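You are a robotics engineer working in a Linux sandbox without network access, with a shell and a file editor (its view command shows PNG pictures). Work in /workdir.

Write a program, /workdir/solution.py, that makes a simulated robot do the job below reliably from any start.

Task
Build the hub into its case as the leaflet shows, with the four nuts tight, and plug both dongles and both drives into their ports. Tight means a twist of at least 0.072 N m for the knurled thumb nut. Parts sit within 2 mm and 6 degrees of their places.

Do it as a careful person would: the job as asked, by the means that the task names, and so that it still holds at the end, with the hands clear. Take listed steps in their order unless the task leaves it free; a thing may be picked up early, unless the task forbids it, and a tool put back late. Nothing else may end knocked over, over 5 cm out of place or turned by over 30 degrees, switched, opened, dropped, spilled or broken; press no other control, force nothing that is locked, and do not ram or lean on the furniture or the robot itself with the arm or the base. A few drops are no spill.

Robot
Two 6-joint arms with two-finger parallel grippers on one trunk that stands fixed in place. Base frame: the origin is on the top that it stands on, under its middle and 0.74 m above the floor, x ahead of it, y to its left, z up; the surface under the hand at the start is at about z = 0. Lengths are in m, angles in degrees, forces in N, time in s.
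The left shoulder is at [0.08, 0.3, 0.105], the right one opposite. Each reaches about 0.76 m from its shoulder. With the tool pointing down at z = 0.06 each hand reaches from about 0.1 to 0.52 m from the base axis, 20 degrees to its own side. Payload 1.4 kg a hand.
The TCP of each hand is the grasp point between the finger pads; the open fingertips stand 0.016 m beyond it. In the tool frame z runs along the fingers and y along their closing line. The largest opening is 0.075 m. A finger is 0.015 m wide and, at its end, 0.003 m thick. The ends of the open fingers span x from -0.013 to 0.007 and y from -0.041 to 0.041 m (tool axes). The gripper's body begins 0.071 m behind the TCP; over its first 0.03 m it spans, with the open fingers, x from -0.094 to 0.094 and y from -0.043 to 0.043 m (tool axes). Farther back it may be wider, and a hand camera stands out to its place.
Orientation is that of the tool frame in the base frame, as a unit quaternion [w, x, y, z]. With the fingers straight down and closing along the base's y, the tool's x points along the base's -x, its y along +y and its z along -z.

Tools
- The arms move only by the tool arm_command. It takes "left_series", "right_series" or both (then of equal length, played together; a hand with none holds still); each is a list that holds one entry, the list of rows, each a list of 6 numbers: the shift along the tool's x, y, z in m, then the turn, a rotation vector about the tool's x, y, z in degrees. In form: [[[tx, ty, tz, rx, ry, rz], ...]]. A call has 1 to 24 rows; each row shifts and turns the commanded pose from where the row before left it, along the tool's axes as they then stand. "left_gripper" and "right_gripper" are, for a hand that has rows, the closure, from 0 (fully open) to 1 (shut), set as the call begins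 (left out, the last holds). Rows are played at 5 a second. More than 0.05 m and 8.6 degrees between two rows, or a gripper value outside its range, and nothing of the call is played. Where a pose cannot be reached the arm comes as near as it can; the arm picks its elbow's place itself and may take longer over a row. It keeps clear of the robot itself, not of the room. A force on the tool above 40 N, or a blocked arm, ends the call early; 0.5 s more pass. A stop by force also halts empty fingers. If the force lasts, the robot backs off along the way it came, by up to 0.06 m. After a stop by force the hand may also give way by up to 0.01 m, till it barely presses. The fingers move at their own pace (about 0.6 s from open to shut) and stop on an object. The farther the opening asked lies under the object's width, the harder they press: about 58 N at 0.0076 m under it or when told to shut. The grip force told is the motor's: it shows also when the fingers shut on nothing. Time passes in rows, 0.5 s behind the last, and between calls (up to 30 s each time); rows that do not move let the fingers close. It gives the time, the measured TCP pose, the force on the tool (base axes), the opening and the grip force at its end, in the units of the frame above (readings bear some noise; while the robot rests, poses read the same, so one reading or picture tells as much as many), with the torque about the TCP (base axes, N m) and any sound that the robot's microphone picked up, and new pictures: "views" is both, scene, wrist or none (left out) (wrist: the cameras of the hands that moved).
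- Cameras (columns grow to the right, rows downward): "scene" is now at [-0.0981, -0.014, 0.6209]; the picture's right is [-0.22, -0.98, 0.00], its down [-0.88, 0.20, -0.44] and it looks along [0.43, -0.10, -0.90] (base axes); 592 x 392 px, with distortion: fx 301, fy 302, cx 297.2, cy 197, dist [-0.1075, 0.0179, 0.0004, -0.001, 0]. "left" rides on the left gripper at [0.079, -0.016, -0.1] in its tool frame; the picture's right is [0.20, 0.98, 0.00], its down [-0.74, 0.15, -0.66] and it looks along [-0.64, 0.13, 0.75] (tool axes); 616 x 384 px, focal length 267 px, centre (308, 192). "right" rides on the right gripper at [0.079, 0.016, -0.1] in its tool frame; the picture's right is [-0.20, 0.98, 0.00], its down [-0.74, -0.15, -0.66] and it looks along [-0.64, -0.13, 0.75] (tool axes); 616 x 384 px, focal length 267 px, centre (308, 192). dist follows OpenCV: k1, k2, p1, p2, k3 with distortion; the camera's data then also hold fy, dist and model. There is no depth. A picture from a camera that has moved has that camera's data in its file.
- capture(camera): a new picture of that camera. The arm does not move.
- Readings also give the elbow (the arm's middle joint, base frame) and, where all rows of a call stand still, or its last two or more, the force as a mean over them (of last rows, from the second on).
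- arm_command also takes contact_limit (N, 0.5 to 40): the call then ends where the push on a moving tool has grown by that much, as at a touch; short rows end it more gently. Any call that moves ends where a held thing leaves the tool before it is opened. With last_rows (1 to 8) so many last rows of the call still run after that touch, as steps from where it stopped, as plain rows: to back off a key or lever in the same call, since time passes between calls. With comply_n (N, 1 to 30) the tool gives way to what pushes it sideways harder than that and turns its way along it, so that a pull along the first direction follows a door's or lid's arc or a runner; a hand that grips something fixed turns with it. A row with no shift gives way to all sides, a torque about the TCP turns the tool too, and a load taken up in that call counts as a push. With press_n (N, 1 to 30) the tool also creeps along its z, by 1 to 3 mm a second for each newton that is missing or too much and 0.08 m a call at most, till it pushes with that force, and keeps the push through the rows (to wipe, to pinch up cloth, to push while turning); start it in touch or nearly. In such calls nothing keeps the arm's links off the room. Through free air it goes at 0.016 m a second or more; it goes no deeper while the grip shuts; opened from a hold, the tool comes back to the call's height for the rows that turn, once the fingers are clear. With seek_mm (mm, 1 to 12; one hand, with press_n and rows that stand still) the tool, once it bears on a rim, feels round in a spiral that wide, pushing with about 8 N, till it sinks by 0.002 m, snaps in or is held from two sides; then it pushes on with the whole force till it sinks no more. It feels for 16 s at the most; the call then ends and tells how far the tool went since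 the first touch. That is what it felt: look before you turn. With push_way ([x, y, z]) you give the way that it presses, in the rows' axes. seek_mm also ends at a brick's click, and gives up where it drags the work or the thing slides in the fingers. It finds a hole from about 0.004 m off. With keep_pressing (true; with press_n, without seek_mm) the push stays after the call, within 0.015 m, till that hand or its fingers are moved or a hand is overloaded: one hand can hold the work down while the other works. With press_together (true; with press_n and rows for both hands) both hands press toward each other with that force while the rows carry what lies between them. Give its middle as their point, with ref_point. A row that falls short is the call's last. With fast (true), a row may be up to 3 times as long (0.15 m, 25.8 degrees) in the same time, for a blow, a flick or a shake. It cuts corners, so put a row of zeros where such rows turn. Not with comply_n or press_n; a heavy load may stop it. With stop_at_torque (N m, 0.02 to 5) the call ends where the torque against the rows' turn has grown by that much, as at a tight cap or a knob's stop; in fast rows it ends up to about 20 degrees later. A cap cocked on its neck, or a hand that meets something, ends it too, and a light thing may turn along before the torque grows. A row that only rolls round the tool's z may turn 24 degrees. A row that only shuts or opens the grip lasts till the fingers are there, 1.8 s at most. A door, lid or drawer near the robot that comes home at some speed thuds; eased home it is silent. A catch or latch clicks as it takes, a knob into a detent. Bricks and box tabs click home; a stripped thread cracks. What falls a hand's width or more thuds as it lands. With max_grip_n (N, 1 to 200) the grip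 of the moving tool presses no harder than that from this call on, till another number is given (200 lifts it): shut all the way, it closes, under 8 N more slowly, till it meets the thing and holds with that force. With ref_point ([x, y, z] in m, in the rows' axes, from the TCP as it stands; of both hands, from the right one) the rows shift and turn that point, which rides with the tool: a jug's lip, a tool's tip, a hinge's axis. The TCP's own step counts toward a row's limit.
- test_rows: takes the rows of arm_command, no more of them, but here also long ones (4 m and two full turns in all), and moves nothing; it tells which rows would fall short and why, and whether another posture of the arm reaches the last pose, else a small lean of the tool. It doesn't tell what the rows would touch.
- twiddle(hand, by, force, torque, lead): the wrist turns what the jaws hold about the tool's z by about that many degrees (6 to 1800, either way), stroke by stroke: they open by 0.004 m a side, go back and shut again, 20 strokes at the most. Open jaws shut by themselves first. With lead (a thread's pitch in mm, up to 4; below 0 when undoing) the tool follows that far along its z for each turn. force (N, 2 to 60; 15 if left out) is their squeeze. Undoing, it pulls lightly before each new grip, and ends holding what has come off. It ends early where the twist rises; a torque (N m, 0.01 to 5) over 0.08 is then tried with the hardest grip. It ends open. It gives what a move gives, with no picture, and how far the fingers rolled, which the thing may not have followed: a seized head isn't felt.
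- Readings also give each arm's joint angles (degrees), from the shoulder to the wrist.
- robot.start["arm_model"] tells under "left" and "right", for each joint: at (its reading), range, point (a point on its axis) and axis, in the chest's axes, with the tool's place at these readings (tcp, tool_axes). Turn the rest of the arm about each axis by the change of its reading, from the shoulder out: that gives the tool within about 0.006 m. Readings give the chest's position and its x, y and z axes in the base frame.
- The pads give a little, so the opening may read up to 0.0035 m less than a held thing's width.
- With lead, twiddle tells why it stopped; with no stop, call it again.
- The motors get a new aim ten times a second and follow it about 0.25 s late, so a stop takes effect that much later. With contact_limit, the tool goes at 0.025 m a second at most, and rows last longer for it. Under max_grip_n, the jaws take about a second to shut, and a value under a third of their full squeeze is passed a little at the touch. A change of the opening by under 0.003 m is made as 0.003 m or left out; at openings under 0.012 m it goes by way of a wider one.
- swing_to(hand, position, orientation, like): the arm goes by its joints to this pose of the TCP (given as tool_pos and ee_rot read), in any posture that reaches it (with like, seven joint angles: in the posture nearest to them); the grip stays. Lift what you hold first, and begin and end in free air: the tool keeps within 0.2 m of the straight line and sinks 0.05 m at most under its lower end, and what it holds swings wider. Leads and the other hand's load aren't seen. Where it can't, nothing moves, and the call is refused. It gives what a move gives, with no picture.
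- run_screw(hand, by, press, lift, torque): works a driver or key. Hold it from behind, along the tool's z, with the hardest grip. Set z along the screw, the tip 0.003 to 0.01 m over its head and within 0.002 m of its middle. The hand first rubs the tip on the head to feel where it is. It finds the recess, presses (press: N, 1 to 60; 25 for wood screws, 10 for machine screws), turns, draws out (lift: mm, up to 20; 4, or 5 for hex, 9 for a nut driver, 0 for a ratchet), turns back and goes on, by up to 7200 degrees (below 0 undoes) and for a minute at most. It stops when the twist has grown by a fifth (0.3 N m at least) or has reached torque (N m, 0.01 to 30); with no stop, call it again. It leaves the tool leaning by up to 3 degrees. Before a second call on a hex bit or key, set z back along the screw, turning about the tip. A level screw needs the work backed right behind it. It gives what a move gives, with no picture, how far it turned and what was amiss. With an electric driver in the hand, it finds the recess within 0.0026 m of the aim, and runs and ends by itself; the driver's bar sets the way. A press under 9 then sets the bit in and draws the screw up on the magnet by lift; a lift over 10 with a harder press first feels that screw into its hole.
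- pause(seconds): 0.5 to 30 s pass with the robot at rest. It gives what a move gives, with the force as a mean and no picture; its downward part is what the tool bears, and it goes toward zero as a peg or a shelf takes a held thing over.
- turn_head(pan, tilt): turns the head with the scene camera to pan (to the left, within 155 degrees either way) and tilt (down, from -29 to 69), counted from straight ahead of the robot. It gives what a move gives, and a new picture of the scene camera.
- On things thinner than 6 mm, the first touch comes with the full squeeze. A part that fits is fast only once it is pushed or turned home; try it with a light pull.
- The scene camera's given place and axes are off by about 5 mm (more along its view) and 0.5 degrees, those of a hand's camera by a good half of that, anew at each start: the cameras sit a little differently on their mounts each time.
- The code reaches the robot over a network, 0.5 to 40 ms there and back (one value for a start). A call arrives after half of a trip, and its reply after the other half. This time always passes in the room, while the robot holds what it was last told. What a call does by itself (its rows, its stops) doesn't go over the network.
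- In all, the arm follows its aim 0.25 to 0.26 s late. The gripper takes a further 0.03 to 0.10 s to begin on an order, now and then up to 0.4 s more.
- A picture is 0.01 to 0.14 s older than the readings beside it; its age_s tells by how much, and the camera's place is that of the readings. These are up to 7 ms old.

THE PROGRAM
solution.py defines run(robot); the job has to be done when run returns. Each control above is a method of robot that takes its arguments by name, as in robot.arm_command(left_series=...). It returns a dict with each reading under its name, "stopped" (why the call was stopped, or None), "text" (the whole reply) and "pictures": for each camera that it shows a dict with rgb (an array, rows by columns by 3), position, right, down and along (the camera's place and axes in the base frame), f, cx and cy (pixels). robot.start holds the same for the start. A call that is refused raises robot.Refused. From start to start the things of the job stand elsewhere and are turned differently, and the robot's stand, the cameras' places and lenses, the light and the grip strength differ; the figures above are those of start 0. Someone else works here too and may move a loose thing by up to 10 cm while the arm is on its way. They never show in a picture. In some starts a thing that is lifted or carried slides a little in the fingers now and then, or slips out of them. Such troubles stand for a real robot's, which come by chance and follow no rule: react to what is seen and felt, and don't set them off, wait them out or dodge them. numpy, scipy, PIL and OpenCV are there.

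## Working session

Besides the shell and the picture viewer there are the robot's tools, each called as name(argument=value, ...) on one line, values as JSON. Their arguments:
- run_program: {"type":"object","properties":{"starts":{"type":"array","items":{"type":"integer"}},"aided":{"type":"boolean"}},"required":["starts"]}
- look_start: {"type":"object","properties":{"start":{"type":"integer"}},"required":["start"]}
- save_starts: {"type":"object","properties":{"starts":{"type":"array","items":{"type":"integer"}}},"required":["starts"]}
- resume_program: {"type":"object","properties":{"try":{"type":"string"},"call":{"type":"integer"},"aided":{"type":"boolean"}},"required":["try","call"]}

Start 0 reads:
clock: 0.0
left_tool_pos: [0.3981, 0.2962, 0.1114]
left_ee_rot: [-0.011, 0.0, 1.0, -0.003]
left_wrist_force: [0.4, 0.3, 0.1]
left_wrist_torque: [-0.07, -0.01, 0.01]
left_grip_width: 0.0749
left_finger_force: 0.1
left_joint angles: [0.4, 25.8, 0.0, 76.1, 79.3, 89.7, 0.4]
left_elbow: [0.1951, 0.2992, 0.3428]
right_tool_pos: [0.3942, -0.297, 0.1208]
right_ee_rot: [-0.024, 0.002, 1.0, 0.001]
right_wrist_force: [-0.4, -0.6, 0.9]
right_wrist_torque: [-0.01, -0.02, 0.04]
right_grip_width: 0.0749
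right_finger_force: 0.0
right_joint angles: [0.4, 26.6, 0.0, 73.2, 82.9, 89.8, 0.5]
right_elbow: [0.1981, -0.2992, 0.3409]
chest position: [-0.0, -0.0002, 0.1051]
chest axes: [[1.0, 0.0, 0.0], [0.0, 1.0, 0.0], [0.0, 0.0, 1.0]]
head pan, tilt: [-12.8, 64.0]
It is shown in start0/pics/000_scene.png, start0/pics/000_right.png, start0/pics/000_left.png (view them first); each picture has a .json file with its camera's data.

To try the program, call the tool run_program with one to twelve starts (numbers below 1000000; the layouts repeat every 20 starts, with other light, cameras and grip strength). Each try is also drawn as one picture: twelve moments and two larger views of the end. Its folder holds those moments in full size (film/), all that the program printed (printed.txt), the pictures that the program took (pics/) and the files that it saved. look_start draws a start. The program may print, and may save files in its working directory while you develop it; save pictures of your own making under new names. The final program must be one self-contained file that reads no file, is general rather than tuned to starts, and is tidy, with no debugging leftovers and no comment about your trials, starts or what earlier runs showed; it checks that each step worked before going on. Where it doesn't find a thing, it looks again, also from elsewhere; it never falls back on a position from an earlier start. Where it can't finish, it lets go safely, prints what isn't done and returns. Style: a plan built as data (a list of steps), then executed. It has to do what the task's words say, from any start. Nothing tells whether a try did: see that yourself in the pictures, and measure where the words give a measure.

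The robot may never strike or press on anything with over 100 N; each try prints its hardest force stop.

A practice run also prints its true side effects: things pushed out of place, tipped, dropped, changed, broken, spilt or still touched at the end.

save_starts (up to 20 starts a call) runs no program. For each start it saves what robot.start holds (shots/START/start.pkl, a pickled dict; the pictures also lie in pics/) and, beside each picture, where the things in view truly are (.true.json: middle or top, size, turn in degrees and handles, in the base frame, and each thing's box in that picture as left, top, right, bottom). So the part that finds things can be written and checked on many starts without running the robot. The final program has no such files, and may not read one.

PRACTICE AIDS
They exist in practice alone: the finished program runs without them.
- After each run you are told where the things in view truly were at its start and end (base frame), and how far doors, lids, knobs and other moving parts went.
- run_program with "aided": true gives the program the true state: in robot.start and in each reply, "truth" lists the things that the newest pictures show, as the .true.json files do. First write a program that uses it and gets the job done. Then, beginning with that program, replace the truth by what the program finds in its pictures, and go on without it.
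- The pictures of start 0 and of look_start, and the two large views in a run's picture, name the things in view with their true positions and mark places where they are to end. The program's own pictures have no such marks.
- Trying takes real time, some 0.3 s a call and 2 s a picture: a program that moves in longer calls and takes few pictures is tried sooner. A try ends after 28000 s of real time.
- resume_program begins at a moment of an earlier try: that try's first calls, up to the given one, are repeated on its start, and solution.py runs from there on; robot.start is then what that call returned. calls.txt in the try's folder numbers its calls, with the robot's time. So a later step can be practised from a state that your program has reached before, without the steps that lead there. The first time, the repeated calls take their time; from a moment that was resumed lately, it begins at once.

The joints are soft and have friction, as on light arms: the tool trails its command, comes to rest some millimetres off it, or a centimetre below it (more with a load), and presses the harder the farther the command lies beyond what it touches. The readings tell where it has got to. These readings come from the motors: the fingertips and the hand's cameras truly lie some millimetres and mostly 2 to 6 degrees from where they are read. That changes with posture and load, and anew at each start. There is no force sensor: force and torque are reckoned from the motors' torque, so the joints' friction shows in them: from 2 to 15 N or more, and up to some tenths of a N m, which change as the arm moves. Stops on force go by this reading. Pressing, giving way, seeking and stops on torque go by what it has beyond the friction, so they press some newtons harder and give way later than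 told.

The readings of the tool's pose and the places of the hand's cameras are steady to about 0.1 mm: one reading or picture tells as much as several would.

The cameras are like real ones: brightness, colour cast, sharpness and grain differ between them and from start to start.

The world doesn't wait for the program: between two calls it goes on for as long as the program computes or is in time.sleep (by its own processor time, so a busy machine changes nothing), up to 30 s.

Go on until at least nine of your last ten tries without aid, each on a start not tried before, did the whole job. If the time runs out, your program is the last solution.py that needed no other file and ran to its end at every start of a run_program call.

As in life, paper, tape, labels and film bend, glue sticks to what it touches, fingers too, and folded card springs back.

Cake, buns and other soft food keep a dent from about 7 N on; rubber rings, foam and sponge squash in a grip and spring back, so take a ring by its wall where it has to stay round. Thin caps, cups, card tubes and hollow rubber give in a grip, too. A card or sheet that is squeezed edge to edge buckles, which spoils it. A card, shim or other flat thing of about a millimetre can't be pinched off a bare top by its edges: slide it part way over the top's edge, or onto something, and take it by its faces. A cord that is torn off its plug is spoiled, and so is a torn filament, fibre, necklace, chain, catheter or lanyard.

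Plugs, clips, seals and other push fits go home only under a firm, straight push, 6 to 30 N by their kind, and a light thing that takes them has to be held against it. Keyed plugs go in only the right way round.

```bash
cd /workdir && ls -laR . | head -50 && cat start0/pics/*.json && nproc && free -g && python3 -c "import cv2, scipy, numpy, sys; print(cv2.__version__, scipy.__version__, numpy.__version__, sys.version)"; pip list 2>/dev/null
```

```text
.:
total 16
drwxr-xr-x  4 agent agent 4096 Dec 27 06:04 .
drwxr-xr-x 22 root  root  4096 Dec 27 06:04 ..
drwxr-xr-x  2 agent agent 4096 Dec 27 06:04 pics
drwxr-xr-x  3 agent agent 4096 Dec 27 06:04 start0

./pics:
total 8
drwxr-xr-x 2 agent agent 4096 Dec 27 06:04 .
drwxr-xr-x 4 agent agent 4096 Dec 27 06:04 ..

./start0:
total 12
drwxr-xr-x 3 agent agent 4096 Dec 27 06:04 .
drwxr-xr-x 4 agent agent 4096 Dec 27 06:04 ..
drwxr-xr-x 2 agent agent 4096 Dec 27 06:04 pics

./start0/pics:
total 968
drwxr-xr-x 2 agent agent   4096 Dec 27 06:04 .
drwxr-xr-x 3 agent agent   4096 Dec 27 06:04 ..
-rw-r--r-- 1 agent agent    199 Jan  1  1970 000_left.json
-rw-r--r-- 1 agent agent 283876 Jan  1  1970 000_left.png
-rw-r--r-- 1 agent agent    198 Jan  1  1970 000_right.json
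-rw-r--r-- 1 agent agent 333400 Jan  1  1970 000_right.png
-rw-r--r-- 1 agent agent    277 Jan  1  1970 000_scene.json
-rw-r--r-- 1 agent agent 345941 Jan  1  1970 000_scene.png
{"position": [0.3206, 0.2808, 0.2135], "right": [-0.2041, 0.9789, -0.0009], "down": [0.7519, 0.1573, 0.6403], "along": [0.6268, 0.1301, -0.7682], "f": 266.6, "cx": 308.0, "cy": 192.0, "age_s": 0.029}{"position": [0.3205, -0.28, 0.2248], "right": [0.2043, 0.9789, -0.0071], "down": [0.7688, -0.1559, 0.6202], "along": [0.606, -0.1322, -0.7844], "f": 266.6, "cx": 308.0, "cy": 192.0, "age_s": 0.043}{"position": [-0.0981, -0.014, 0.6209], "right": [-0.2209, -0.9753, 0.0], "down": [-0.8764, 0.1985, -0.4388], "along": [0.428, -0.0969, -0.8986], "f": 301.0, "cx": 297.2, "cy": 197.0, "fy": 302.0, "dist": [-0.1075, 0.0179, 0.0004, -0.001, 0], "model": "radial", "age_s": 0.031}2
               total        used        free      shared  buff/cache   available
Mem:               3           0           3           0           0           3
Swap:              0           0           0
4.12.0 1.16.1 2.3.5 3.13.15 (main, Aug  5 2026, 12:25:43) [GCC 15.3.0]
```

View /workdir/start0/pics/000_scene.png

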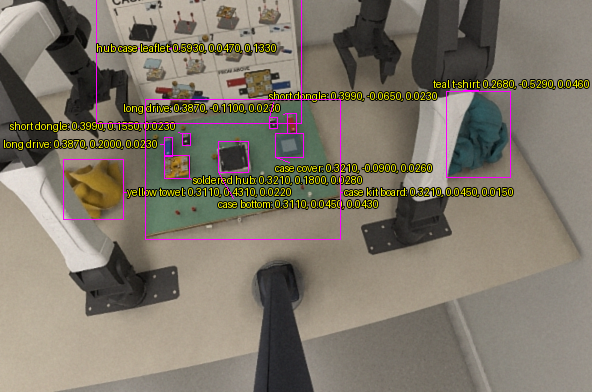

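View /workdir/start0/pics/000_right.png

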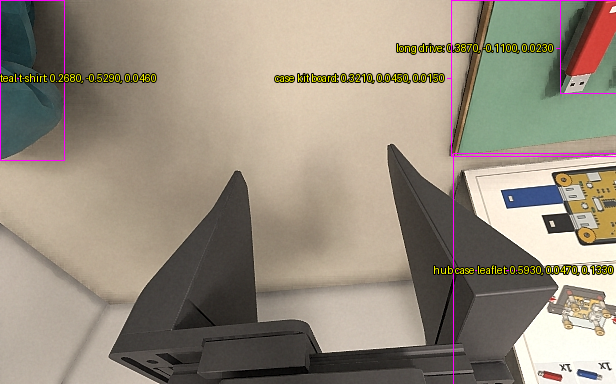

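View /workdir/start0/pics/000_left.png

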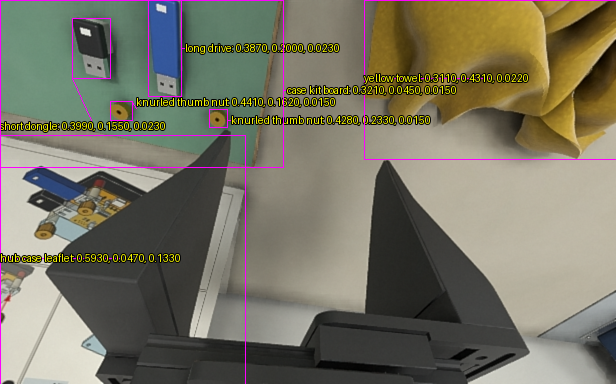

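save_starts(starts=[0,1,2,3,4,5,6,7,8,9,10,11,12,13,14,15,16,17,18,19])

```text
shots/0: start.pkl, pics/000_scene.true.json, pics/000_right.true.json, pics/000_left.true.json
shots/1: start.pkl, pics/000_scene.true.json, pics/000_right.true.json, pics/000_left.true.json
shots/2: start.pkl, pics/000_scene.true.json, pics/000_right.true.json, pics/000_left.true.json
shots/3: start.pkl, pics/000_scene.true.json, pics/000_right.true.json, pics/000_left.true.json
shots/4: start.pkl, pics/000_scene.true.json, pics/000_right.true.json, pics/000_left.true.json
shots/5: start.pkl, pics/000_scene.true.json, pics/000_right.true.json, pics/000_left.true.json
shots/6: start.pkl, pics/000_scene.true.json, pics/000_right.true.json, pics/000_left.true.json
shots/7: start.pkl, pics/000_scene.true.json, pics/000_right.true.json, pics/000_left.true.json
shots/8: start.pkl, pics/000_scene.true.json, pics/000_right.true.json, pics/000_left.true.json
shots/9: start.pkl, pics/000_scene.true.json, pics/000_right.true.json, pics/000_left.true.json
shots/10: start.pkl, pics/000_scene.true.json, pics/000_right.true.json, pics/000_left.true.json
shots/11: start.pkl, pics/000_scene.true.json, pics/000_right.true.json, pics/000_left.true.json
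shots/12: start.pkl, pics/000_scene.true.json, pics/000_right.true.json, pics/000_left.true.json
shots/13: start.pkl, pics/000_scene.true.json, pics/000_right.true.json, pics/000_left.true.json
shots/14: start.pkl, pics/000_scene.true.json, pics/000_right.true.json, pics/000_left.true.json
shots/15: start.pkl, pics/000_scene.true.json, pics/000_right.true.json, pics/000_left.true.json
shots/16: start.pkl, pics/000_scene.true.json, pics/000_right.true.json, pics/000_left.true.json
shots/17: start.pkl, pics/000_scene.true.json, pics/000_right.true.json, pics/000_left.true.json
shots/18: start.pkl, pics/000_scene.true.json, pics/000_right.true.json, pics/000_left.true.json
shots/19: start.pkl, pics/000_scene.true.json, pics/000_right.true.json, pics/000_left.true.json
```

```bash
cd /workdir && ls -la shots/0 shots/0/pics && cat shots/0/pics/000_scene.true.json | python3 -m json.tool --compact | head -c 6000; echo; python3 -c "
import pickle
d=pickle.load(open('shots/0/start.pkl','rb'))
for k,v in d.items():
    if k=='pictures':
        for c,p in v.items(): print(c,{a:(b if a!='rgb' else b.shape) for a,b in p.items()})
    else: print(k,':',v)
"
```

```text
shots/0:
total 2084
drwxr-xr-x  3 agent agent    4096 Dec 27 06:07 .
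drwxr-xr-x 22 agent agent    4096 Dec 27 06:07 ..
drwxr-xr-x  2 agent agent    4096 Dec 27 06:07 pics
-rw-r--r--  1 agent agent 2120329 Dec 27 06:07 start.pkl

shots/0/pics:
total 988
drwxr-xr-x 2 agent agent   4096 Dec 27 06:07 .
drwxr-xr-x 3 agent agent   4096 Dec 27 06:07 ..
-rw-r--r-- 1 agent agent    199 Jan  1  1970 000_left.json
-rw-r--r-- 1 agent agent 284520 Jan  1  1970 000_left.png
-rw-r--r-- 1 agent agent   2457 Jan  1  1970 000_left.true.json
-rw-r--r-- 1 agent agent    198 Jan  1  1970 000_right.json
-rw-r--r-- 1 agent agent 343759 Jan  1  1970 000_right.png
-rw-r--r-- 1 agent agent   2374 Jan  1  1970 000_right.true.json
-rw-r--r-- 1 agent agent    277 Jan  1  1970 000_scene.json
-rw-r--r-- 1 agent agent 344407 Jan  1  1970 000_scene.png
-rw-r--r-- 1 agent agent   2583 Jan  1  1970 000_scene.true.json
{"time_s":0.0,"things":[{"name":"soldered hub","centre":[0.321,0.18,0.028],"size":[0.054,0.054,0.007],"yaw":-90.0,"tilt":0,"foot_top_z":[0.024,0.031],"box":[164,155,189,178]},{"name":"case cover","centre":[0.321,-0.09,0.026],"size":[0.058,0.058,0.003],"yaw":-90.0,"tilt":0,"foot_top_z":[0.024,0.027],"box":[276,133,303,157]},{"name":"knurled thumb nut","centre":[0.428,0.233,0.015],"size":[0.012,0.012,0.009],"yaw":5.0,"tilt":0,"foot_top_z":[0.01,0.019]},{"name":"knurled thumb nut","centre":[0.441,0.162,0.015],"size":[0.012,0.012,0.009],"yaw":-59.0,"tilt":0,"foot_top_z":[0.01,0.019]},{"name":"short dongle","centre":[0.399,0.155,0.023],"size":[0.015,0.007,0.032],"yaw":-90.0,"tilt":90,"foot_top_z":[0.019,0.026],"box":[182,133,190,145]},{"name":"long drive","centre":[0.387,-0.11,0.023],"size":[0.016,0.007,0.056],"yaw":-90.0,"tilt":90,"foot_top_z":[0.019,0.026],"box":[287,113,296,133]},{"name":"short dongle","centre":[0.399,-0.065,0.023],"size":[0.015,0.007,0.032],"yaw":-90.0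,"tilt":90,"foot_top_z":[0.019,0.026],"box":[269,117,277,128]},{"name":"long drive","centre":[0.387,0.2,0.023],"size":[0.016,0.007,0.056],"yaw":-90.0,"tilt":90,"foot_top_z":[0.019,0.026],"box":[164,137,172,156]},{"name":"yellow towel","centre":[0.311,0.431,0.022],"corners":[[0.267,0.53,0.001],[0.267,0.333,0.004],[0.389,0.339,0.001],[0.363,0.542,0.007]],"top_z":0.067,"own_corners":[[0.363,0.542,0.007],[0.267,0.53,0.001],[0.25,0.473,0.009],[0.389,0.339,0.001]],"lies_open":0.2,"box":[63,159,123,219]},{"name":"teal t-shirt","centre":[0.268,-0.529,0.046],"corners":[[0.187,-0.624,0.005],[0.313,-0.647,0.01],[0.355,-0.443,0.068],[0.172,-0.427,0.015]],"top_z":0.141,"own_corners":[[0.169,-0.486,0.002],[0.201,-0.505,0.001],[0.171,-0.569,0.03],[0.171,-0.554,0.004]],"lies_open":0.12,"neck":[0.326,-0.55,0.078],"box":[446,91,510,177]},{"name":"case bottom","centre":[0.311,0.045,0.043],"size":[0.062,0.062,0.034],"yaw":-90.0,"tilt":0,"foot_top_z":[0.026,0.06],"box":[218,141,248,172]},{"name":"case kit board","centre":[0.321,0.045,0.015],"size":[0.44,0.3,0.03],"yaw":-90.0,"tilt":0,"foot_top_z":[0.0,0.03],"box":[145,99,340,239]},{"name":"hub case leaflet","centre":[0.593,0.047,0.133],"size":[0.42,0.193,0.265],"yaw":-91.0,"tilt":0,"foot_top_z":[0.0,0.265],"box":[96,-21,301,123]}]}

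stopped : None
text : clock: 0.0
left_tool_pos: [0.3981, 0.2962, 0.1114]
left_ee_rot: [-0.011, 0.0, 1.0, -0.003]
left_wrist_force: [0.4, 0.3, 0.1]
left_wrist_torque: [-0.07, -0.01, 0.01]
left_grip_width: 0.0749
left_finger_force: 0.1
left_joint angles: [0.4, 25.8, 0.0, 76.1, 79.3, 89.7, 0.4]
left_elbow: [0.1951, 0.2992, 0.3428]
right_tool_pos: [0.3942, -0.297, 0.1208]
right_ee_rot: [-0.024, 0.002, 1.0, 0.001]
right_wrist_force: [-0.4, -0.6, 0.9]
right_wrist_torque: [-0.01, -0.02, 0.04]
right_grip_width: 0.0749
right_finger_force: 0.0
right_joint angles: [0.4, 26.6, 0.0, 73.2, 82.9, 89.8, 0.5]
right_elbow: [0.1981, -0.2992, 0.3409]
chest position: [-0.0, -0.0002, 0.1051]
chest axes: [[1.0, 0.0, 0.0], [0.0, 1.0, 0.0], [0.0, 0.0, 1.0]]
head pan, tilt: [-12.8, 64.0]
clock : 0.0
left_tool_pos : [0.3981, 0.2962, 0.1114]
left_ee_rot : [-0.011, 0.0, 1.0, -0.003]
left_wrist_force : [0.4, 0.3, 0.1]
left_wrist_torque : [-0.07, -0.01, 0.01]
left_grip_width : 0.0749
left_finger_force : 0.1
left_joint angles : [0.4, 25.8, 0.0, 76.1, 79.3, 89.7, 0.4]
left_elbow : [0.1951, 0.2992, 0.3428]
right_tool_pos : [0.3942, -0.297, 0.1208]
right_ee_rot : [-0.024, 0.002, 1.0, 0.001]
right_wrist_force : [-0.4, -0.6, 0.9]
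right_wrist_torque : [-0.01, -0.02, 0.04]
right_grip_width : 0.0749
right_finger_force : 0.0
right_joint angles : [0.4, 26.6, 0.0, 73.2, 82.9, 89.8, 0.5]
right_elbow : [0.1981, -0.2992, 0.3409]
chest position : [-0.0, -0.0002, 0.1051]
chest axes : [[1.0, 0.0, 0.0], [0.0, 1.0, 0.0], [0.0, 0.0, 1.0]]
head pan, tilt : [-12.8, 64.0]
scene {'position': array([-0.0981, -0.014 ,  0.6209]), 'right': array([-0.2209, -0.9753,  0.    ]), 'down': array([-0.8764,  0.1985, -0.4388]), 'along': array([ 0.428 , -0.0969, -0.8986]), 'f': 301.0, 'cx': 297.2, 'cy': 197.0, 'fy': 302.0, 'dist': array([-0.1075,  0.0179,  0.0004, -0.001 ,  0.    ]), 'model': 'radial', 'age_s': 0.031, 'rgb': (392, 592, 3)}
right {'position': array([ 0.3205, -0.28  ,  0.2248]), 'right': array([ 0.2043,  0.9789, -0.0071]), 'down': array([ 0.7688, -0.1559,  0.6202]), 'along': array([ 0.606 , -0.1322, -0.7844]), 'f': 266.6, 'cx': 308.0, 'cy': 192.0, 'age_s': 0.043, 'rgb': (384, 616, 3)}
left {'position': array([0.3206, 0.2808, 0.2135]), 'right': array([-2.041e-01,  9.789e-01, -9.000e-04]), 'down': array([0.7519, 0.1573, 0.6403]), 'along': array([ 0.6268,  0.1301, -0.7682]), 'f': 266.6, 'cx': 308.0, 'cy': 192.0, 'age_s': 0.029, 'rgb': (384, 616, 3)}
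arm_model : {'left': {'at': [0.44, 25.83, 0.0, 76.07, 79.29, 89.7, 0.4], 'range': [[-148.0, 173.0], [-88.0, 118.0], [0.0, 0.0], [2.0, 175.0], [-88.0, 88.0], [2.0, 178.0], [-118.0, 118.0]], 'point': [[0.06, 0.3, -0.0409], [0.08, 0.2998, 0.0], [0.08, 0.2998, 0.0], [0.195, 0.2989, 0.2377], [0.4471, 0.297, 0.2459], [0.4851, 0.2968, 0.1711], [0.4449, 0.2969, 0.1366]], 'axis': [[0.0, 0.0, -1.0], [0.0076, 1.0, 0.0], [0.0, 0.0, 0.0], [0.0076, 1.0, 0.0], [0.0076, 1.0, 0.0], [0.9998, -0.0076, -0.0207], [0.0208, 0.0051, 0.9998]], 'slides': [False, False, False, False, False, False, False], 'tcp': [0.3981, 0.2962, 0.0065], 'tool_axes': [[-0.9998, 0.0006, 0.0208], [0.0005, 1.0, -0.0051], [-0.0208, -0.0051, -0.9998]]}, 'right': {'at': [0.36, 26.56, 0.0, 73.24, 82.92, 89.83, 0.52], 'range': [[-148.0, 173.0], [-88.0, 118.0], [0.0, 0.0], [2.0, 175.0], [-88.0, 88.0], [2.0, 178.0], [-118.0, 118.0]], 'point': [[0.06, -0.3, -0.0409], [0.08, -0.2998, 0.0], [0.08, -0.2998, 0.0], [0.198, -0.2991, 0.2362], [0.4497, -0.2975, 0.2536], [0.4856, -0.2973, 0.1778], [0.4445, -0.2975, 0.1444]], 'axis': [[0.0, 0.0, 1.0], [-0.0063, 1.0, 0.0], [0.0, 0.0, 0.0], [-0.0063, 1.0, 0.0], [-0.0063, 1.0, 0.0], [-0.9989, -0.0063, 0.0474], [-0.0474, 0.0026, -0.9989]], 'slides': [False, False, False, False, False, False, False], 'tcp': [0.3943, -0.297, 0.0157], 'tool_axes': [[-0.9989, 0.0028, 0.0474], [0.0029, 1.0, 0.0025], [-0.0474, 0.0026, -0.9989]]}}
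```

```bash
cd /workdir && python3 -c "
import json,glob
for s in range(20):
    print('--- start',s)
    seen={}
    for c in ['scene','left','right']:
        for t in json.load(open(f'shots/{s}/pics/000_{c}.true.json'))['things']:
            seen[(t['name'],tuple(t['centre']))]=t
    for k,t in sorted(seen.items()):
        print('  ',t['name'],t['centre'],t.get('size'),t.get('yaw'),t.get('tilt'))
" | head -330; python3 -c "
from PIL import Image
import numpy as np
ims=[Image.open(f'/workdir/shots/{s}/pics/000_scene.png').convert('RGB') for s in range(20)]
for k in range(2):
    W=Image.new('RGB',(592*3,392*4))
    for i,im in enumerate(ims[k*10:k*10+10]): W.paste(im,((i%3)*592,(i//3)*392))
    W.save(f'/tmp/scenes{k}.png')
"
```

```text
--- start 0
   case bottom [0.311, 0.045, 0.043] [0.062, 0.062, 0.034] -90.0 0
   case cover [0.321, -0.09, 0.026] [0.058, 0.058, 0.003] -90.0 0
   case kit board [0.321, 0.045, 0.015] [0.44, 0.3, 0.03] -90.0 0
   hub case leaflet [0.593, 0.047, 0.133] [0.42, 0.193, 0.265] -91.0 0
   knurled thumb nut [0.428, 0.233, 0.015] [0.012, 0.012, 0.009] 5.0 0
   knurled thumb nut [0.441, 0.162, 0.015] [0.012, 0.012, 0.009] -59.0 0
   long drive [0.387, -0.11, 0.023] [0.016, 0.007, 0.056] -90.0 90
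   long drive [0.387, 0.2, 0.023] [0.016, 0.007, 0.056] -90.0 90
   short dongle [0.399, -0.065, 0.023] [0.015, 0.007, 0.032] -90.0 90
   short dongle [0.399, 0.155, 0.023] [0.015, 0.007, 0.032] -90.0 90
   soldered hub [0.321, 0.18, 0.028] [0.054, 0.054, 0.007] -90.0 0
   teal t-shirt [0.268, -0.529, 0.046] None None None
   yellow towel [0.311, 0.431, 0.022] None None None
--- start 1
   case bottom [0.361, 0.095, 0.043] [0.062, 0.062, 0.034] -90.0 0
   case cover [0.371, -0.04, 0.026] [0.058, 0.058, 0.003] -90.0 0
   case kit board [0.371, 0.095, 0.015] [0.44, 0.3, 0.03] -90.0 0
   hub case leaflet [0.645, 0.082, 0.133] [0.42, 0.193, 0.265] -91.0 0
   knurled thumb nut [0.405, -0.131, 0.006] [0.012, 0.012, 0.009] 0.0 90
   long drive [0.437, -0.06, 0.023] [0.016, 0.007, 0.056] -90.0 90
   long drive [0.437, 0.25, 0.023] [0.016, 0.007, 0.056] -90.0 90
   short dongle [0.449, -0.015, 0.023] [0.015, 0.007, 0.032] -90.0 90
   short dongle [0.449, 0.205, 0.023] [0.015, 0.007, 0.032] -90.0 90
   soldered hub [0.371, 0.23, 0.028] [0.054, 0.054, 0.007] -90.0 0
   teal t-shirt [0.318, -0.479, 0.046] None None None
   yellow towel [0.361, 0.481, 0.022] None None None
--- start 2
   case bottom [0.311, -0.055, 0.043] [0.062, 0.062, 0.034] -90.0 0
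   case cover [0.321, -0.19, 0.026] [0.058, 0.058, 0.003] -90.0 0
   case kit board [0.321, -0.055, 0.015] [0.44, 0.3, 0.03] -90.0 0
   hub case leaflet [0.597, -0.032, 0.133] [0.42, 0.193, 0.265] -90.0 0
   knurled thumb nut [0.439, 0.161, 0.015] [0.012, 0.012, 0.009] 110.0 0
   knurled thumb nut [0.463, -0.164, 0.015] [0.012, 0.012, 0.009] -32.0 0
   long drive [0.387, -0.21, 0.023] [0.016, 0.007, 0.056] -90.0 90
   long drive [0.387, 0.1, 0.023] [0.016, 0.007, 0.056] -90.0 90
   short dongle [0.399, -0.165, 0.023] [0.015, 0.007, 0.032] -90.0 90
   short dongle [0.399, 0.055, 0.023] [0.015, 0.007, 0.032] -90.0 90
   soldered hub [0.321, 0.08, 0.028] [0.054, 0.054, 0.007] -90.0 0
   teal t-shirt [0.268, -0.629, 0.046] None None None
   yellow towel [0.311, 0.331, 0.022] None None None
--- start 3
   case bottom [0.361, -0.055, 0.043] [0.062, 0.062, 0.034] -90.0 0
   case cover [0.371, -0.19, 0.026] [0.058, 0.058, 0.003] -90.0 0
   case kit board [0.371, -0.055, 0.015] [0.44, 0.3, 0.03] -90.0 0
   hub case leaflet [0.64, -0.036, 0.133] [0.42, 0.193, 0.265] -89.0 0
   knurled thumb nut [0.366, 0.045, 0.015] [0.012, 0.012, 0.009] -178.0 0
   knurled thumb nut [0.389, -0.108, 0.015] [0.012, 0.012, 0.009] -18.0 0
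   long drive [0.437, -0.21, 0.023] [0.016, 0.007, 0.056] -90.0 90
   long drive [0.437, 0.1, 0.023] [0.016, 0.007, 0.056] -90.0 90
   short dongle [0.449, -0.165, 0.023] [0.015, 0.007, 0.032] -90.0 90
   short dongle [0.449, 0.055, 0.023] [0.015, 0.007, 0.032] -90.0 90
   soldered hub [0.371, 0.08, 0.028] [0.054, 0.054, 0.007] -90.0 0
   teal t-shirt [0.318, -0.629, 0.046] None None None
   yellow towel [0.361, 0.331, 0.022] None None None
--- start 4
   case bottom [0.361, 0.045, 0.043] [0.062, 0.062, 0.034] -90.0 0
   case cover [0.371, -0.09, 0.026] [0.058, 0.058, 0.003] -90.0 0
   case kit board [0.371, 0.045, 0.015] [0.44, 0.3, 0.03] -90.0 0
   hub case leaflet [0.635, 0.068, 0.133] [0.42, 0.193, 0.265] -89.0 0
   knurled thumb nut [0.34, 0.253, 0.015] [0.012, 0.012, 0.009] -151.0 0
   knurled thumb nut [0.49, 0.249, 0.015] [0.012, 0.012, 0.009] -107.0 0
   long drive [0.437, -0.11, 0.023] [0.016, 0.007, 0.056] -90.0 90
   long drive [0.437, 0.2, 0.023] [0.016, 0.007, 0.056] -90.0 90
   short dongle [0.449, -0.065, 0.023] [0.015, 0.007, 0.032] -90.0 90
   short dongle [0.449, 0.155, 0.023] [0.015, 0.007, 0.032] -90.0 90
   soldered hub [0.371, 0.18, 0.028] [0.054, 0.054, 0.007] -90.0 0
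   teal t-shirt [0.318, -0.529, 0.046] None None None
   yellow towel [0.361, 0.431, 0.022] None None None
--- start 5
   case bottom [0.311, 0.045, 0.043] [0.062, 0.062, 0.034] -90.0 0
   case cover [0.321, -0.09, 0.026] [0.058, 0.058, 0.003] -90.0 0
   case kit board [0.321, 0.045, 0.015] [0.44, 0.3, 0.03] -90.0 0
   hub case leaflet [0.591, 0.047, 0.133] [0.42, 0.193, 0.265] -91.0 0
   knurled thumb nut [0.28, -0.079, 0.015] [0.012, 0.012, 0.009] 51.0 0
   knurled thumb nut [0.286, -0.047, 0.015] [0.012, 0.012, 0.009] 37.0 0
   knurled thumb nut [0.318, -0.131, 0.015] [0.012, 0.012, 0.009] -63.0 0
   knurled thumb nut [0.412, -0.196, 0.005] [0.012, 0.012, 0.009] -113.0 180
   long drive [0.387, -0.11, 0.023] [0.016, 0.007, 0.056] -90.0 90
   long drive [0.387, 0.2, 0.023] [0.016, 0.007, 0.056] -90.0 90
   short dongle [0.399, -0.065, 0.023] [0.015, 0.007, 0.032] -90.0 90
   short dongle [0.399, 0.155, 0.023] [0.015, 0.007, 0.032] -90.0 90
   soldered hub [0.321, 0.18, 0.028] [0.054, 0.054, 0.007] -90.0 0
   teal t-shirt [0.268, -0.529, 0.046] None None None
   yellow towel [0.311, 0.431, 0.022] None None None
--- start 6
   case bottom [0.361, 0.045, 0.043] [0.062, 0.062, 0.034] -90.0 0
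   case cover [0.371, -0.09, 0.026] [0.058, 0.058, 0.003] -90.0 0
   case kit board [0.371, 0.045, 0.015] [0.44, 0.3, 0.03] -90.0 0
   hub case leaflet [0.65, 0.035, 0.133] [0.42, 0.193, 0.265] -90.0 0
   knurled thumb nut [0.41, 0.129, 0.015] [0.012, 0.012, 0.009] -80.0 0
   knurled thumb nut [0.489, 0.065, 0.015] [0.012, 0.012, 0.009] 50.0 0
   knurled thumb nut [0.503, 0.11, 0.015] [0.012, 0.012, 0.009] 29.0 0
   long drive [0.437, -0.11, 0.023] [0.016, 0.007, 0.056] -90.0 90
   long drive [0.437, 0.2, 0.023] [0.016, 0.007, 0.056] -90.0 90
   short dongle [0.449, -0.065, 0.023] [0.015, 0.007, 0.032] -90.0 90
   short dongle [0.449, 0.155, 0.023] [0.015, 0.007, 0.032] -90.0 90
   soldered hub [0.371, 0.18, 0.028] [0.054, 0.054, 0.007] -90.0 0
   teal t-shirt [0.318, -0.529, 0.046] None None None
   yellow towel [0.361, 0.431, 0.022] None None None
--- start 7
   case bottom [0.361, -0.005, 0.043] [0.062, 0.062, 0.034] -90.0 0
   case cover [0.371, -0.14, 0.026] [0.058, 0.058, 0.003] -90.0 0
   case kit board [0.371, -0.005, 0.015] [0.44, 0.3, 0.03] -90.0 0
   hub case leaflet [0.643, -0.021, 0.133] [0.42, 0.193, 0.265] -89.0 0
   knurled thumb nut [0.451, 0.207, 0.015] [0.012, 0.012, 0.009] -100.0 0
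   long drive [0.437, -0.16, 0.023] [0.016, 0.007, 0.056] -90.0 90
   long drive [0.437, 0.15, 0.023] [0.016, 0.007, 0.056] -90.0 90
   short dongle [0.449, -0.115, 0.023] [0.015, 0.007, 0.032] -90.0 90
   short dongle [0.449, 0.105, 0.023] [0.015, 0.007, 0.032] -90.0 90
   soldered hub [0.371, 0.13, 0.028] [0.054, 0.054, 0.007] -90.0 0
   teal t-shirt [0.318, -0.579, 0.046] None None None
   yellow towel [0.361, 0.381, 0.022] None None None
--- start 8
   case bottom [0.311, 0.095, 0.043] [0.062, 0.062, 0.034] -90.0 0
   case cover [0.321, -0.04, 0.026] [0.058, 0.058, 0.003] -90.0 0
   case kit board [0.321, 0.095, 0.015] [0.44, 0.3, 0.03] -90.0 0
   hub case leaflet [0.589, 0.106, 0.133] [0.42, 0.193, 0.265] -91.0 0
   knurled thumb nut [0.293, 0.271, 0.015] [0.012, 0.012, 0.009] 70.0 0
   knurled thumb nut [0.437, 0.273, 0.015] [0.012, 0.012, 0.009] -2.0 0
   knurled thumb nut [0.441, -0.118, 0.015] [0.012, 0.012, 0.009] 109.0 0
   long drive [0.387, -0.06, 0.023] [0.016, 0.007, 0.056] -90.0 90
   long drive [0.387, 0.25, 0.023] [0.016, 0.007, 0.056] -90.0 90
   short dongle [0.399, -0.015, 0.023] [0.015, 0.007, 0.032] -90.0 90
   short dongle [0.399, 0.205, 0.023] [0.015, 0.007, 0.032] -90.0 90
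   soldered hub [0.321, 0.23, 0.028] [0.054, 0.054, 0.007] -90.0 0
   teal t-shirt [0.268, -0.479, 0.046] None None None
   yellow towel [0.311, 0.481, 0.022] None None None
--- start 9
   case bottom [0.361, -0.055, 0.043] [0.062, 0.062, 0.034] -90.0 0
   case cover [0.371, -0.19, 0.026] [0.058, 0.058, 0.003] -90.0 0
   case kit board [0.371, -0.055, 0.015] [0.44, 0.3, 0.03] -90.0 0
   hub case leaflet [0.644, -0.034, 0.133] [0.42, 0.193, 0.265] -89.0 0
   knurled thumb nut [0.364, 0.176, 0.006] [0.012, 0.012, 0.009] -151.0 56
   knurled thumb nut [0.407, 0.187, 0.005] [0.012, 0.012, 0.009] -136.0 180
   knurled thumb nut [0.46, -0.253, 0.015] [0.012, 0.012, 0.009] 3.0 0
   knurled thumb nut [0.504, -0.081, 0.015] [0.012, 0.012, 0.009] -164.0 0
   long drive [0.437, -0.21, 0.023] [0.016, 0.007, 0.056] -90.0 90
   long drive [0.437, 0.1, 0.023] [0.016, 0.007, 0.056] -90.0 90
   short dongle [0.449, -0.165, 0.023] [0.015, 0.007, 0.032] -90.0 90
   short dongle [0.449, 0.055, 0.023] [0.015, 0.007, 0.032] -90.0 90
   soldered hub [0.371, 0.08, 0.028] [0.054, 0.054, 0.007] -90.0 0
   teal t-shirt [0.318, -0.629, 0.046] None None None
   yellow towel [0.361, 0.331, 0.022] None None None
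--- start 10
   case bottom [0.361, -0.005, 0.043] [0.062, 0.062, 0.034] -90.0 0
   case cover [0.371, -0.14, 0.026] [0.058, 0.058, 0.003] -90.0 0
   case kit board [0.371, -0.005, 0.015] [0.44, 0.3, 0.03] -90.0 0
   hub case leaflet [0.642, -0.009, 0.133] [0.42, 0.193, 0.265] -89.0 0
   knurled thumb nut [0.33, 0.048, 0.015] [0.012, 0.012, 0.009] -126.0 0
   knurled thumb nut [0.391, -0.094, 0.015] [0.012, 0.012, 0.009] 94.0 0
   knurled thumb nut [0.396, -0.19, 0.015] [0.012, 0.012, 0.009] -60.0 0
   long drive [0.437, -0.16, 0.023] [0.016, 0.007, 0.056] -90.0 90
   long drive [0.437, 0.15, 0.023] [0.016, 0.007, 0.056] -90.0 90
   short dongle [0.449, -0.115, 0.023] [0.015, 0.007, 0.032] -90.0 90
   short dongle [0.449, 0.105, 0.023] [0.015, 0.007, 0.032] -90.0 90
   soldered hub [0.371, 0.13, 0.028] [0.054, 0.054, 0.007] -90.0 0
   teal t-shirt [0.318, -0.579, 0.046] None None None
   yellow towel [0.361, 0.381, 0.022] None None None
--- start 11
   case bottom [0.261, -0.055, 0.043] [0.062, 0.062, 0.034] -90.0 0
   case cover [0.271, -0.19, 0.026] [0.058, 0.058, 0.003] -90.0 0
   case kit board [0.271, -0.055, 0.015] [0.44, 0.3, 0.03] -90.0 0
   hub case leaflet [0.536, -0.061, 0.133] [0.42, 0.193, 0.265] -91.0 0
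   knurled thumb nut [0.233, -0.186, 0.015] [0.012, 0.012, 0.009] -10.0 0
   knurled thumb nut [0.243, -0.232, 0.015] [0.012, 0.012, 0.009] 67.0 0
   knurled thumb nut [0.406, -0.247, 0.015] [0.012, 0.012, 0.009] -22.0 0
   long drive [0.337, -0.21, 0.023] [0.016, 0.007, 0.056] -90.0 90
   long drive [0.337, 0.1, 0.023] [0.016, 0.007, 0.056] -90.0 90
   long spacer [0.114, 0.093, 0.003] [0.008, 0.008, 0.012] 92.0 90
   short dongle [0.349, -0.165, 0.023] [0.015, 0.007, 0.032] -90.0 90
   short dongle [0.349, 0.055, 0.023] [0.015, 0.007, 0.032] -90.0 90
   soldered hub [0.271, 0.08, 0.028] [0.054, 0.054, 0.007] -90.0 0
   teal t-shirt [0.218, -0.629, 0.046] None None None
   yellow towel [0.261, 0.331, 0.022] None None None
--- start 12
   case bottom [0.261, 0.045, 0.043] [0.062, 0.062, 0.034] -90.0 0
   case cover [0.271, -0.09, 0.026] [0.058, 0.058, 0.003] -90.0 0
   case kit board [0.271, 0.045, 0.015] [0.44, 0.3, 0.03] -90.0 0
   hub case leaflet [0.543, 0.069, 0.133] [0.42, 0.193, 0.265] -91.0 0
   knurled thumb nut [0.228, -0.004, 0.015] [0.012, 0.012, 0.009] -177.0 0
   knurled thumb nut [0.231, 0.127, 0.015] [0.012, 0.012, 0.009] 30.0 0
   knurled thumb nut [0.266, -0.018, 0.015] [0.012, 0.012, 0.009] 177.0 0
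   long drive [0.337, -0.11, 0.023] [0.016, 0.007, 0.056] -90.0 90
   long drive [0.337, 0.2, 0.023] [0.016, 0.007, 0.056] -90.0 90
   short dongle [0.349, -0.065, 0.023] [0.015, 0.007, 0.032] -90.0 90
   short dongle [0.349, 0.155, 0.023] [0.015, 0.007, 0.032] -90.0 90
   soldered hub [0.271, 0.18, 0.028] [0.054, 0.054, 0.007] -90.0 0
   teal t-shirt [0.218, -0.529, 0.046] None None None
   yellow towel [0.261, 0.431, 0.022] None None None
--- start 13
   case bottom [0.361, -0.105, 0.043] [0.062, 0.062, 0.034] -90.0 0
   case cover [0.371, -0.24, 0.026] [0.058, 0.058, 0.003] -90.0 0
   case kit board [0.371, -0.105, 0.015] [0.44, 0.3, 0.03] -90.0 0
   hub case leaflet [0.638, -0.082, 0.133] [0.42, 0.193, 0.265] -90.0 0
   knurled thumb nut [0.33, -0.268, 0.015] [0.012, 0.012, 0.009] 166.0 0
   knurled thumb nut [0.421, -0.038, 0.015] [0.012, 0.012, 0.009] -92.0 0
   knurled thumb nut [0.439, -0.163, 0.015] [0.012, 0.012, 0.009] 142.0 0
   knurled thumb nut [0.463, 0.15, 0.006] [0.012, 0.012, 0.009] 149.0 90
   long drive [0.437, -0.26, 0.023] [0.016, 0.007, 0.056] -90.0 90
   long drive [0.437, 0.05, 0.023] [0.016, 0.007, 0.056] -90.0 90
   short dongle [0.449, -0.215, 0.023] [0.015, 0.007, 0.032] -90.0 90
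   short dongle [0.449, 0.005, 0.023] [0.015, 0.007, 0.032] -90.0 90
   soldered hub [0.371, 0.03, 0.028] [0.054, 0.054, 0.007] -90.0 0
   teal t-shirt [0.318, -0.679, 0.046] None None None
   yellow towel [0.361, 0.281, 0.022] None None None
--- start 14
   case bottom [0.361, -0.005, 0.043] [0.062, 0.062, 0.034] -90.0 0
   case cover [0.371, -0.14, 0.026] [0.058, 0.058, 0.003] -90.0 0
   case kit board [0.371, -0.005, 0.015] [0.44, 0.3, 0.03] -90.0 0
   hub case leaflet [0.645, -0.106, 0.133] [0.42, 0.193, 0.265] -91.0 0
   knurled thumb nut [0.373, 0.188, 0.015] [0.012, 0.012, 0.009] -108.0 0
   knurled thumb nut [0.501, -0.167, 0.015] [0.012, 0.012, 0.009] 68.0 0
   long drive [0.437, -0.16, 0.023] [0.016, 0.007, 0.056] -90.0 90
   long drive [0.437, 0.15, 0.023] [0.016, 0.007, 0.056] -90.0 90
   short dongle [0.449, -0.115, 0.023] [0.015, 0.007, 0.032] -90.0 90
   short dongle [0.449, 0.105, 0.023] [0.015, 0.007, 0.032] -90.0 90
   soldered hub [0.371, 0.13, 0.028] [0.054, 0.054, 0.007] -90.0 0
   teal t-shirt [0.318, -0.579, 0.046] None None None
   yellow towel [0.361, 0.381, 0.022] None None None
--- start 15
   case bottom [0.361, -0.005, 0.043] [0.062, 0.062, 0.034] -90.0 0
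   case cover [0.371, -0.14, 0.026] [0.058, 0.058, 0.003] -90.0 0
   case kit board [0.371, -0.005, 0.015] [0.44, 0.3, 0.03] -90.0 0
   hub case leaflet [0.642, 0.01, 0.133] [0.42, 0.193, 0.265] -92.0 0
   knurled thumb nut [0.328, 0.051, 0.015] [0.012, 0.012, 0.009] -49.0 0
   knurled thumb nut [0.358, -0.057, 0.015] [0.012, 0.012, 0.009] -107.0 0
   knurled thumb nut [0.402, 0.197, 0.015] [0.012, 0.012, 0.009] -92.0 0
   knurled thumb nut [0.442, -0.081, 0.015] [0.012, 0.012, 0.009] -90.0 0
   long drive [0.437, -0.16, 0.023] [0.016, 0.007, 0.056] -90.0 90
   long drive [0.437, 0.15, 0.023] [0.016, 0.007, 0.056] -90.0 90
   short dongle [0.449, -0.115, 0.023] [0.015, 0.007, 0.032] -90.0 90
   short dongle [0.449, 0.105, 0.023] [0.015, 0.007, 0.032] -90.0 90
   soldered hub [0.371, 0.13, 0.028] [0.054, 0.054, 0.007] -90.0 0
   teal t-shirt [0.318, -0.579, 0.046] None None None
   yellow towel [0.361, 0.381, 0.022] None None None
--- start 16
   case bottom [0.311, -0.055, 0.043] [0.062, 0.062, 0.034] -90.0 0
   case cover [0.321, -0.19, 0.026] [0.058, 0.058, 0.003] -90.0 0
   case kit board [0.321, -0.055, 0.015] [0.44, 0.3, 0.03] -90.0 0
   hub case leaflet [0.586, -0.055, 0.133] [0.42, 0.193, 0.265] -90.0 0
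   knurled thumb nut [0.467, -0.097, 0.015] [0.012, 0.012, 0.009] 168.0 0
   long drive [0.387, -0.21, 0.023] [0.016, 0.007, 0.056] -90.0 90
   long drive [0.387, 0.1, 0.023] [0.016, 0.007, 0.056] -90.0 90
   short dongle [0.399, -0.165, 0.023] [0.015, 0.007, 0.032] -90.0 90
   short dongle [0.399, 0.055, 0.023] [0.015, 0.007, 0.032] -90.0 90
   soldered hub [0.321, 0.08, 0.028] [0.054, 0.054, 0.007] -90.0 0
   teal t-shirt [0.268, -0.629, 0.046] None None None
   yellow towel [0.311, 0.331, 0.022] None None None
--- start 17
   case bottom [0.261, 0.045, 0.043] [0.062, 0.062, 0.034] -90.0 0
   case cover [0.271, -0.09, 0.026] [0.058, 0.058, 0.003] -90.0 0
   case kit board [0.271, 0.045, 0.015] [0.44, 0.3, 0.03] -90.0 0
   hub case leaflet [0.543, 0.1, 0.133] [0.42, 0.193, 0.265] -89.0 0
   knurled thumb nut [0.279, 0.117, 0.015] [0.012, 0.012, 0.009] -86.0 0
   knurled thumb nut [0.399, 0.208, 0.015] [0.012, 0.012, 0.009] -152.0 0
   long drive [0.337, -0.11, 0.023] [0.016, 0.007, 0.056] -90.0 90
   long drive [0.337, 0.2, 0.023] [0.016, 0.007, 0.056] -90.0 90
   short dongle [0.349, -0.065, 0.023] [0.015, 0.007, 0.032] -90.0 90
   short dongle [0.349, 0.155, 0.023] [0.015, 0.007, 0.032] -90.0 90
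   soldered hub [0.271, 0.18, 0.028] [0.054, 0.054, 0.007] -90.0 0
   teal t-shirt [0.218, -0.529, 0.046] None None None
   yellow towel [0.261, 0.431, 0.022] None None None
--- start 18
   case bottom [0.361, -0.005, 0.043] [0.062, 0.062, 0.034] -90.0 0
   case cover [0.371, -0.14, 0.026] [0.058, 0.058, 0.003] -90.0 0
   case kit board [0.371, -0.005, 0.015] [0.44, 0.3, 0.03] -90.0 0
   hub case leaflet [0.642, -0.04, 0.133] [0.42, 0.193, 0.265] -90.0 0
   knurled thumb nut [0.368, 0.21, 0.015] [0.012, 0.012, 0.009] -85.0 0
   knurled thumb nut [0.37, -0.058, 0.015] [0.012, 0.012, 0.009] 9.0 0
   knurled thumb nut [0.372, 0.05, 0.015] [0.012, 0.012, 0.009] -130.0 0
   knurled thumb nut [0.433, -0.212, 0.015] [0.012, 0.012, 0.009] 46.0 0
   long drive [0.437, -0.16, 0.023] [0.016, 0.007, 0.056] -90.0 90
   long drive [0.437, 0.15, 0.023] [0.016, 0.007, 0.056] -90.0 90
   short dongle [0.449, -0.115, 0.023] [0.015, 0.007, 0.032] -90.0 90
   short dongle [0.449, 0.105, 0.023] [0.015, 0.007, 0.032] -90.0 90
   soldered hub [0.371, 0.13, 0.028] [0.054, 0.054, 0.007] -90.0 0
   teal t-shirt [0.318, -0.579, 0.046] None None None
   yellow towel [0.361, 0.381, 0.022] None None None
--- start 19
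   case bottom [0.361, 0.095, 0.043] [0.062, 0.062, 0.034] -90.0 0
   case cover [0.371, -0.04, 0.026] [0.058, 0.058, 0.003] -90.0 0
   case kit board [0.371, 0.095, 0.015] [0.44, 0.3, 0.03] -90.0 0
   hub case leaflet [0.636, 0.095, 0.133] [0.42, 0.193, 0.265] -90.0 0
   knurled thumb nut [0.336, 0.175, 0.015] [0.012, 0.012, 0.009] 89.0 0
   knurled thumb nut [0.411, 0.322, 0.006] [0.012, 0.012, 0.009] 0.0 90
   knurled thumb nut [0.418, 0.032, 0.015] [0.012, 0.012, 0.009] 175.0 0
   knurled thumb nut [0.425, 0.15, 0.015] [0.012, 0.012, 0.009] -168.0 0
   long drive [0.437, -0.06, 0.023] [0.016, 0.007, 0.056] -90.0 90
   long drive [0.437, 0.25, 0.023] [0.016, 0.007, 0.056] -90.0 90
   short dongle [0.449, -0.015, 0.023] [0.015, 0.007, 0.032] -90.0 90
   short dongle [0.449, 0.205, 0.023] [0.015, 0.007, 0.032] -90.0 90
   soldered hub [0.371, 0.23, 0.028] [0.054, 0.054, 0.007] -90.0 0
   teal t-shirt [0.318, -0.479, 0.046] None None None
   yellow towel [0.361, 0.481, 0.022] None None None
```

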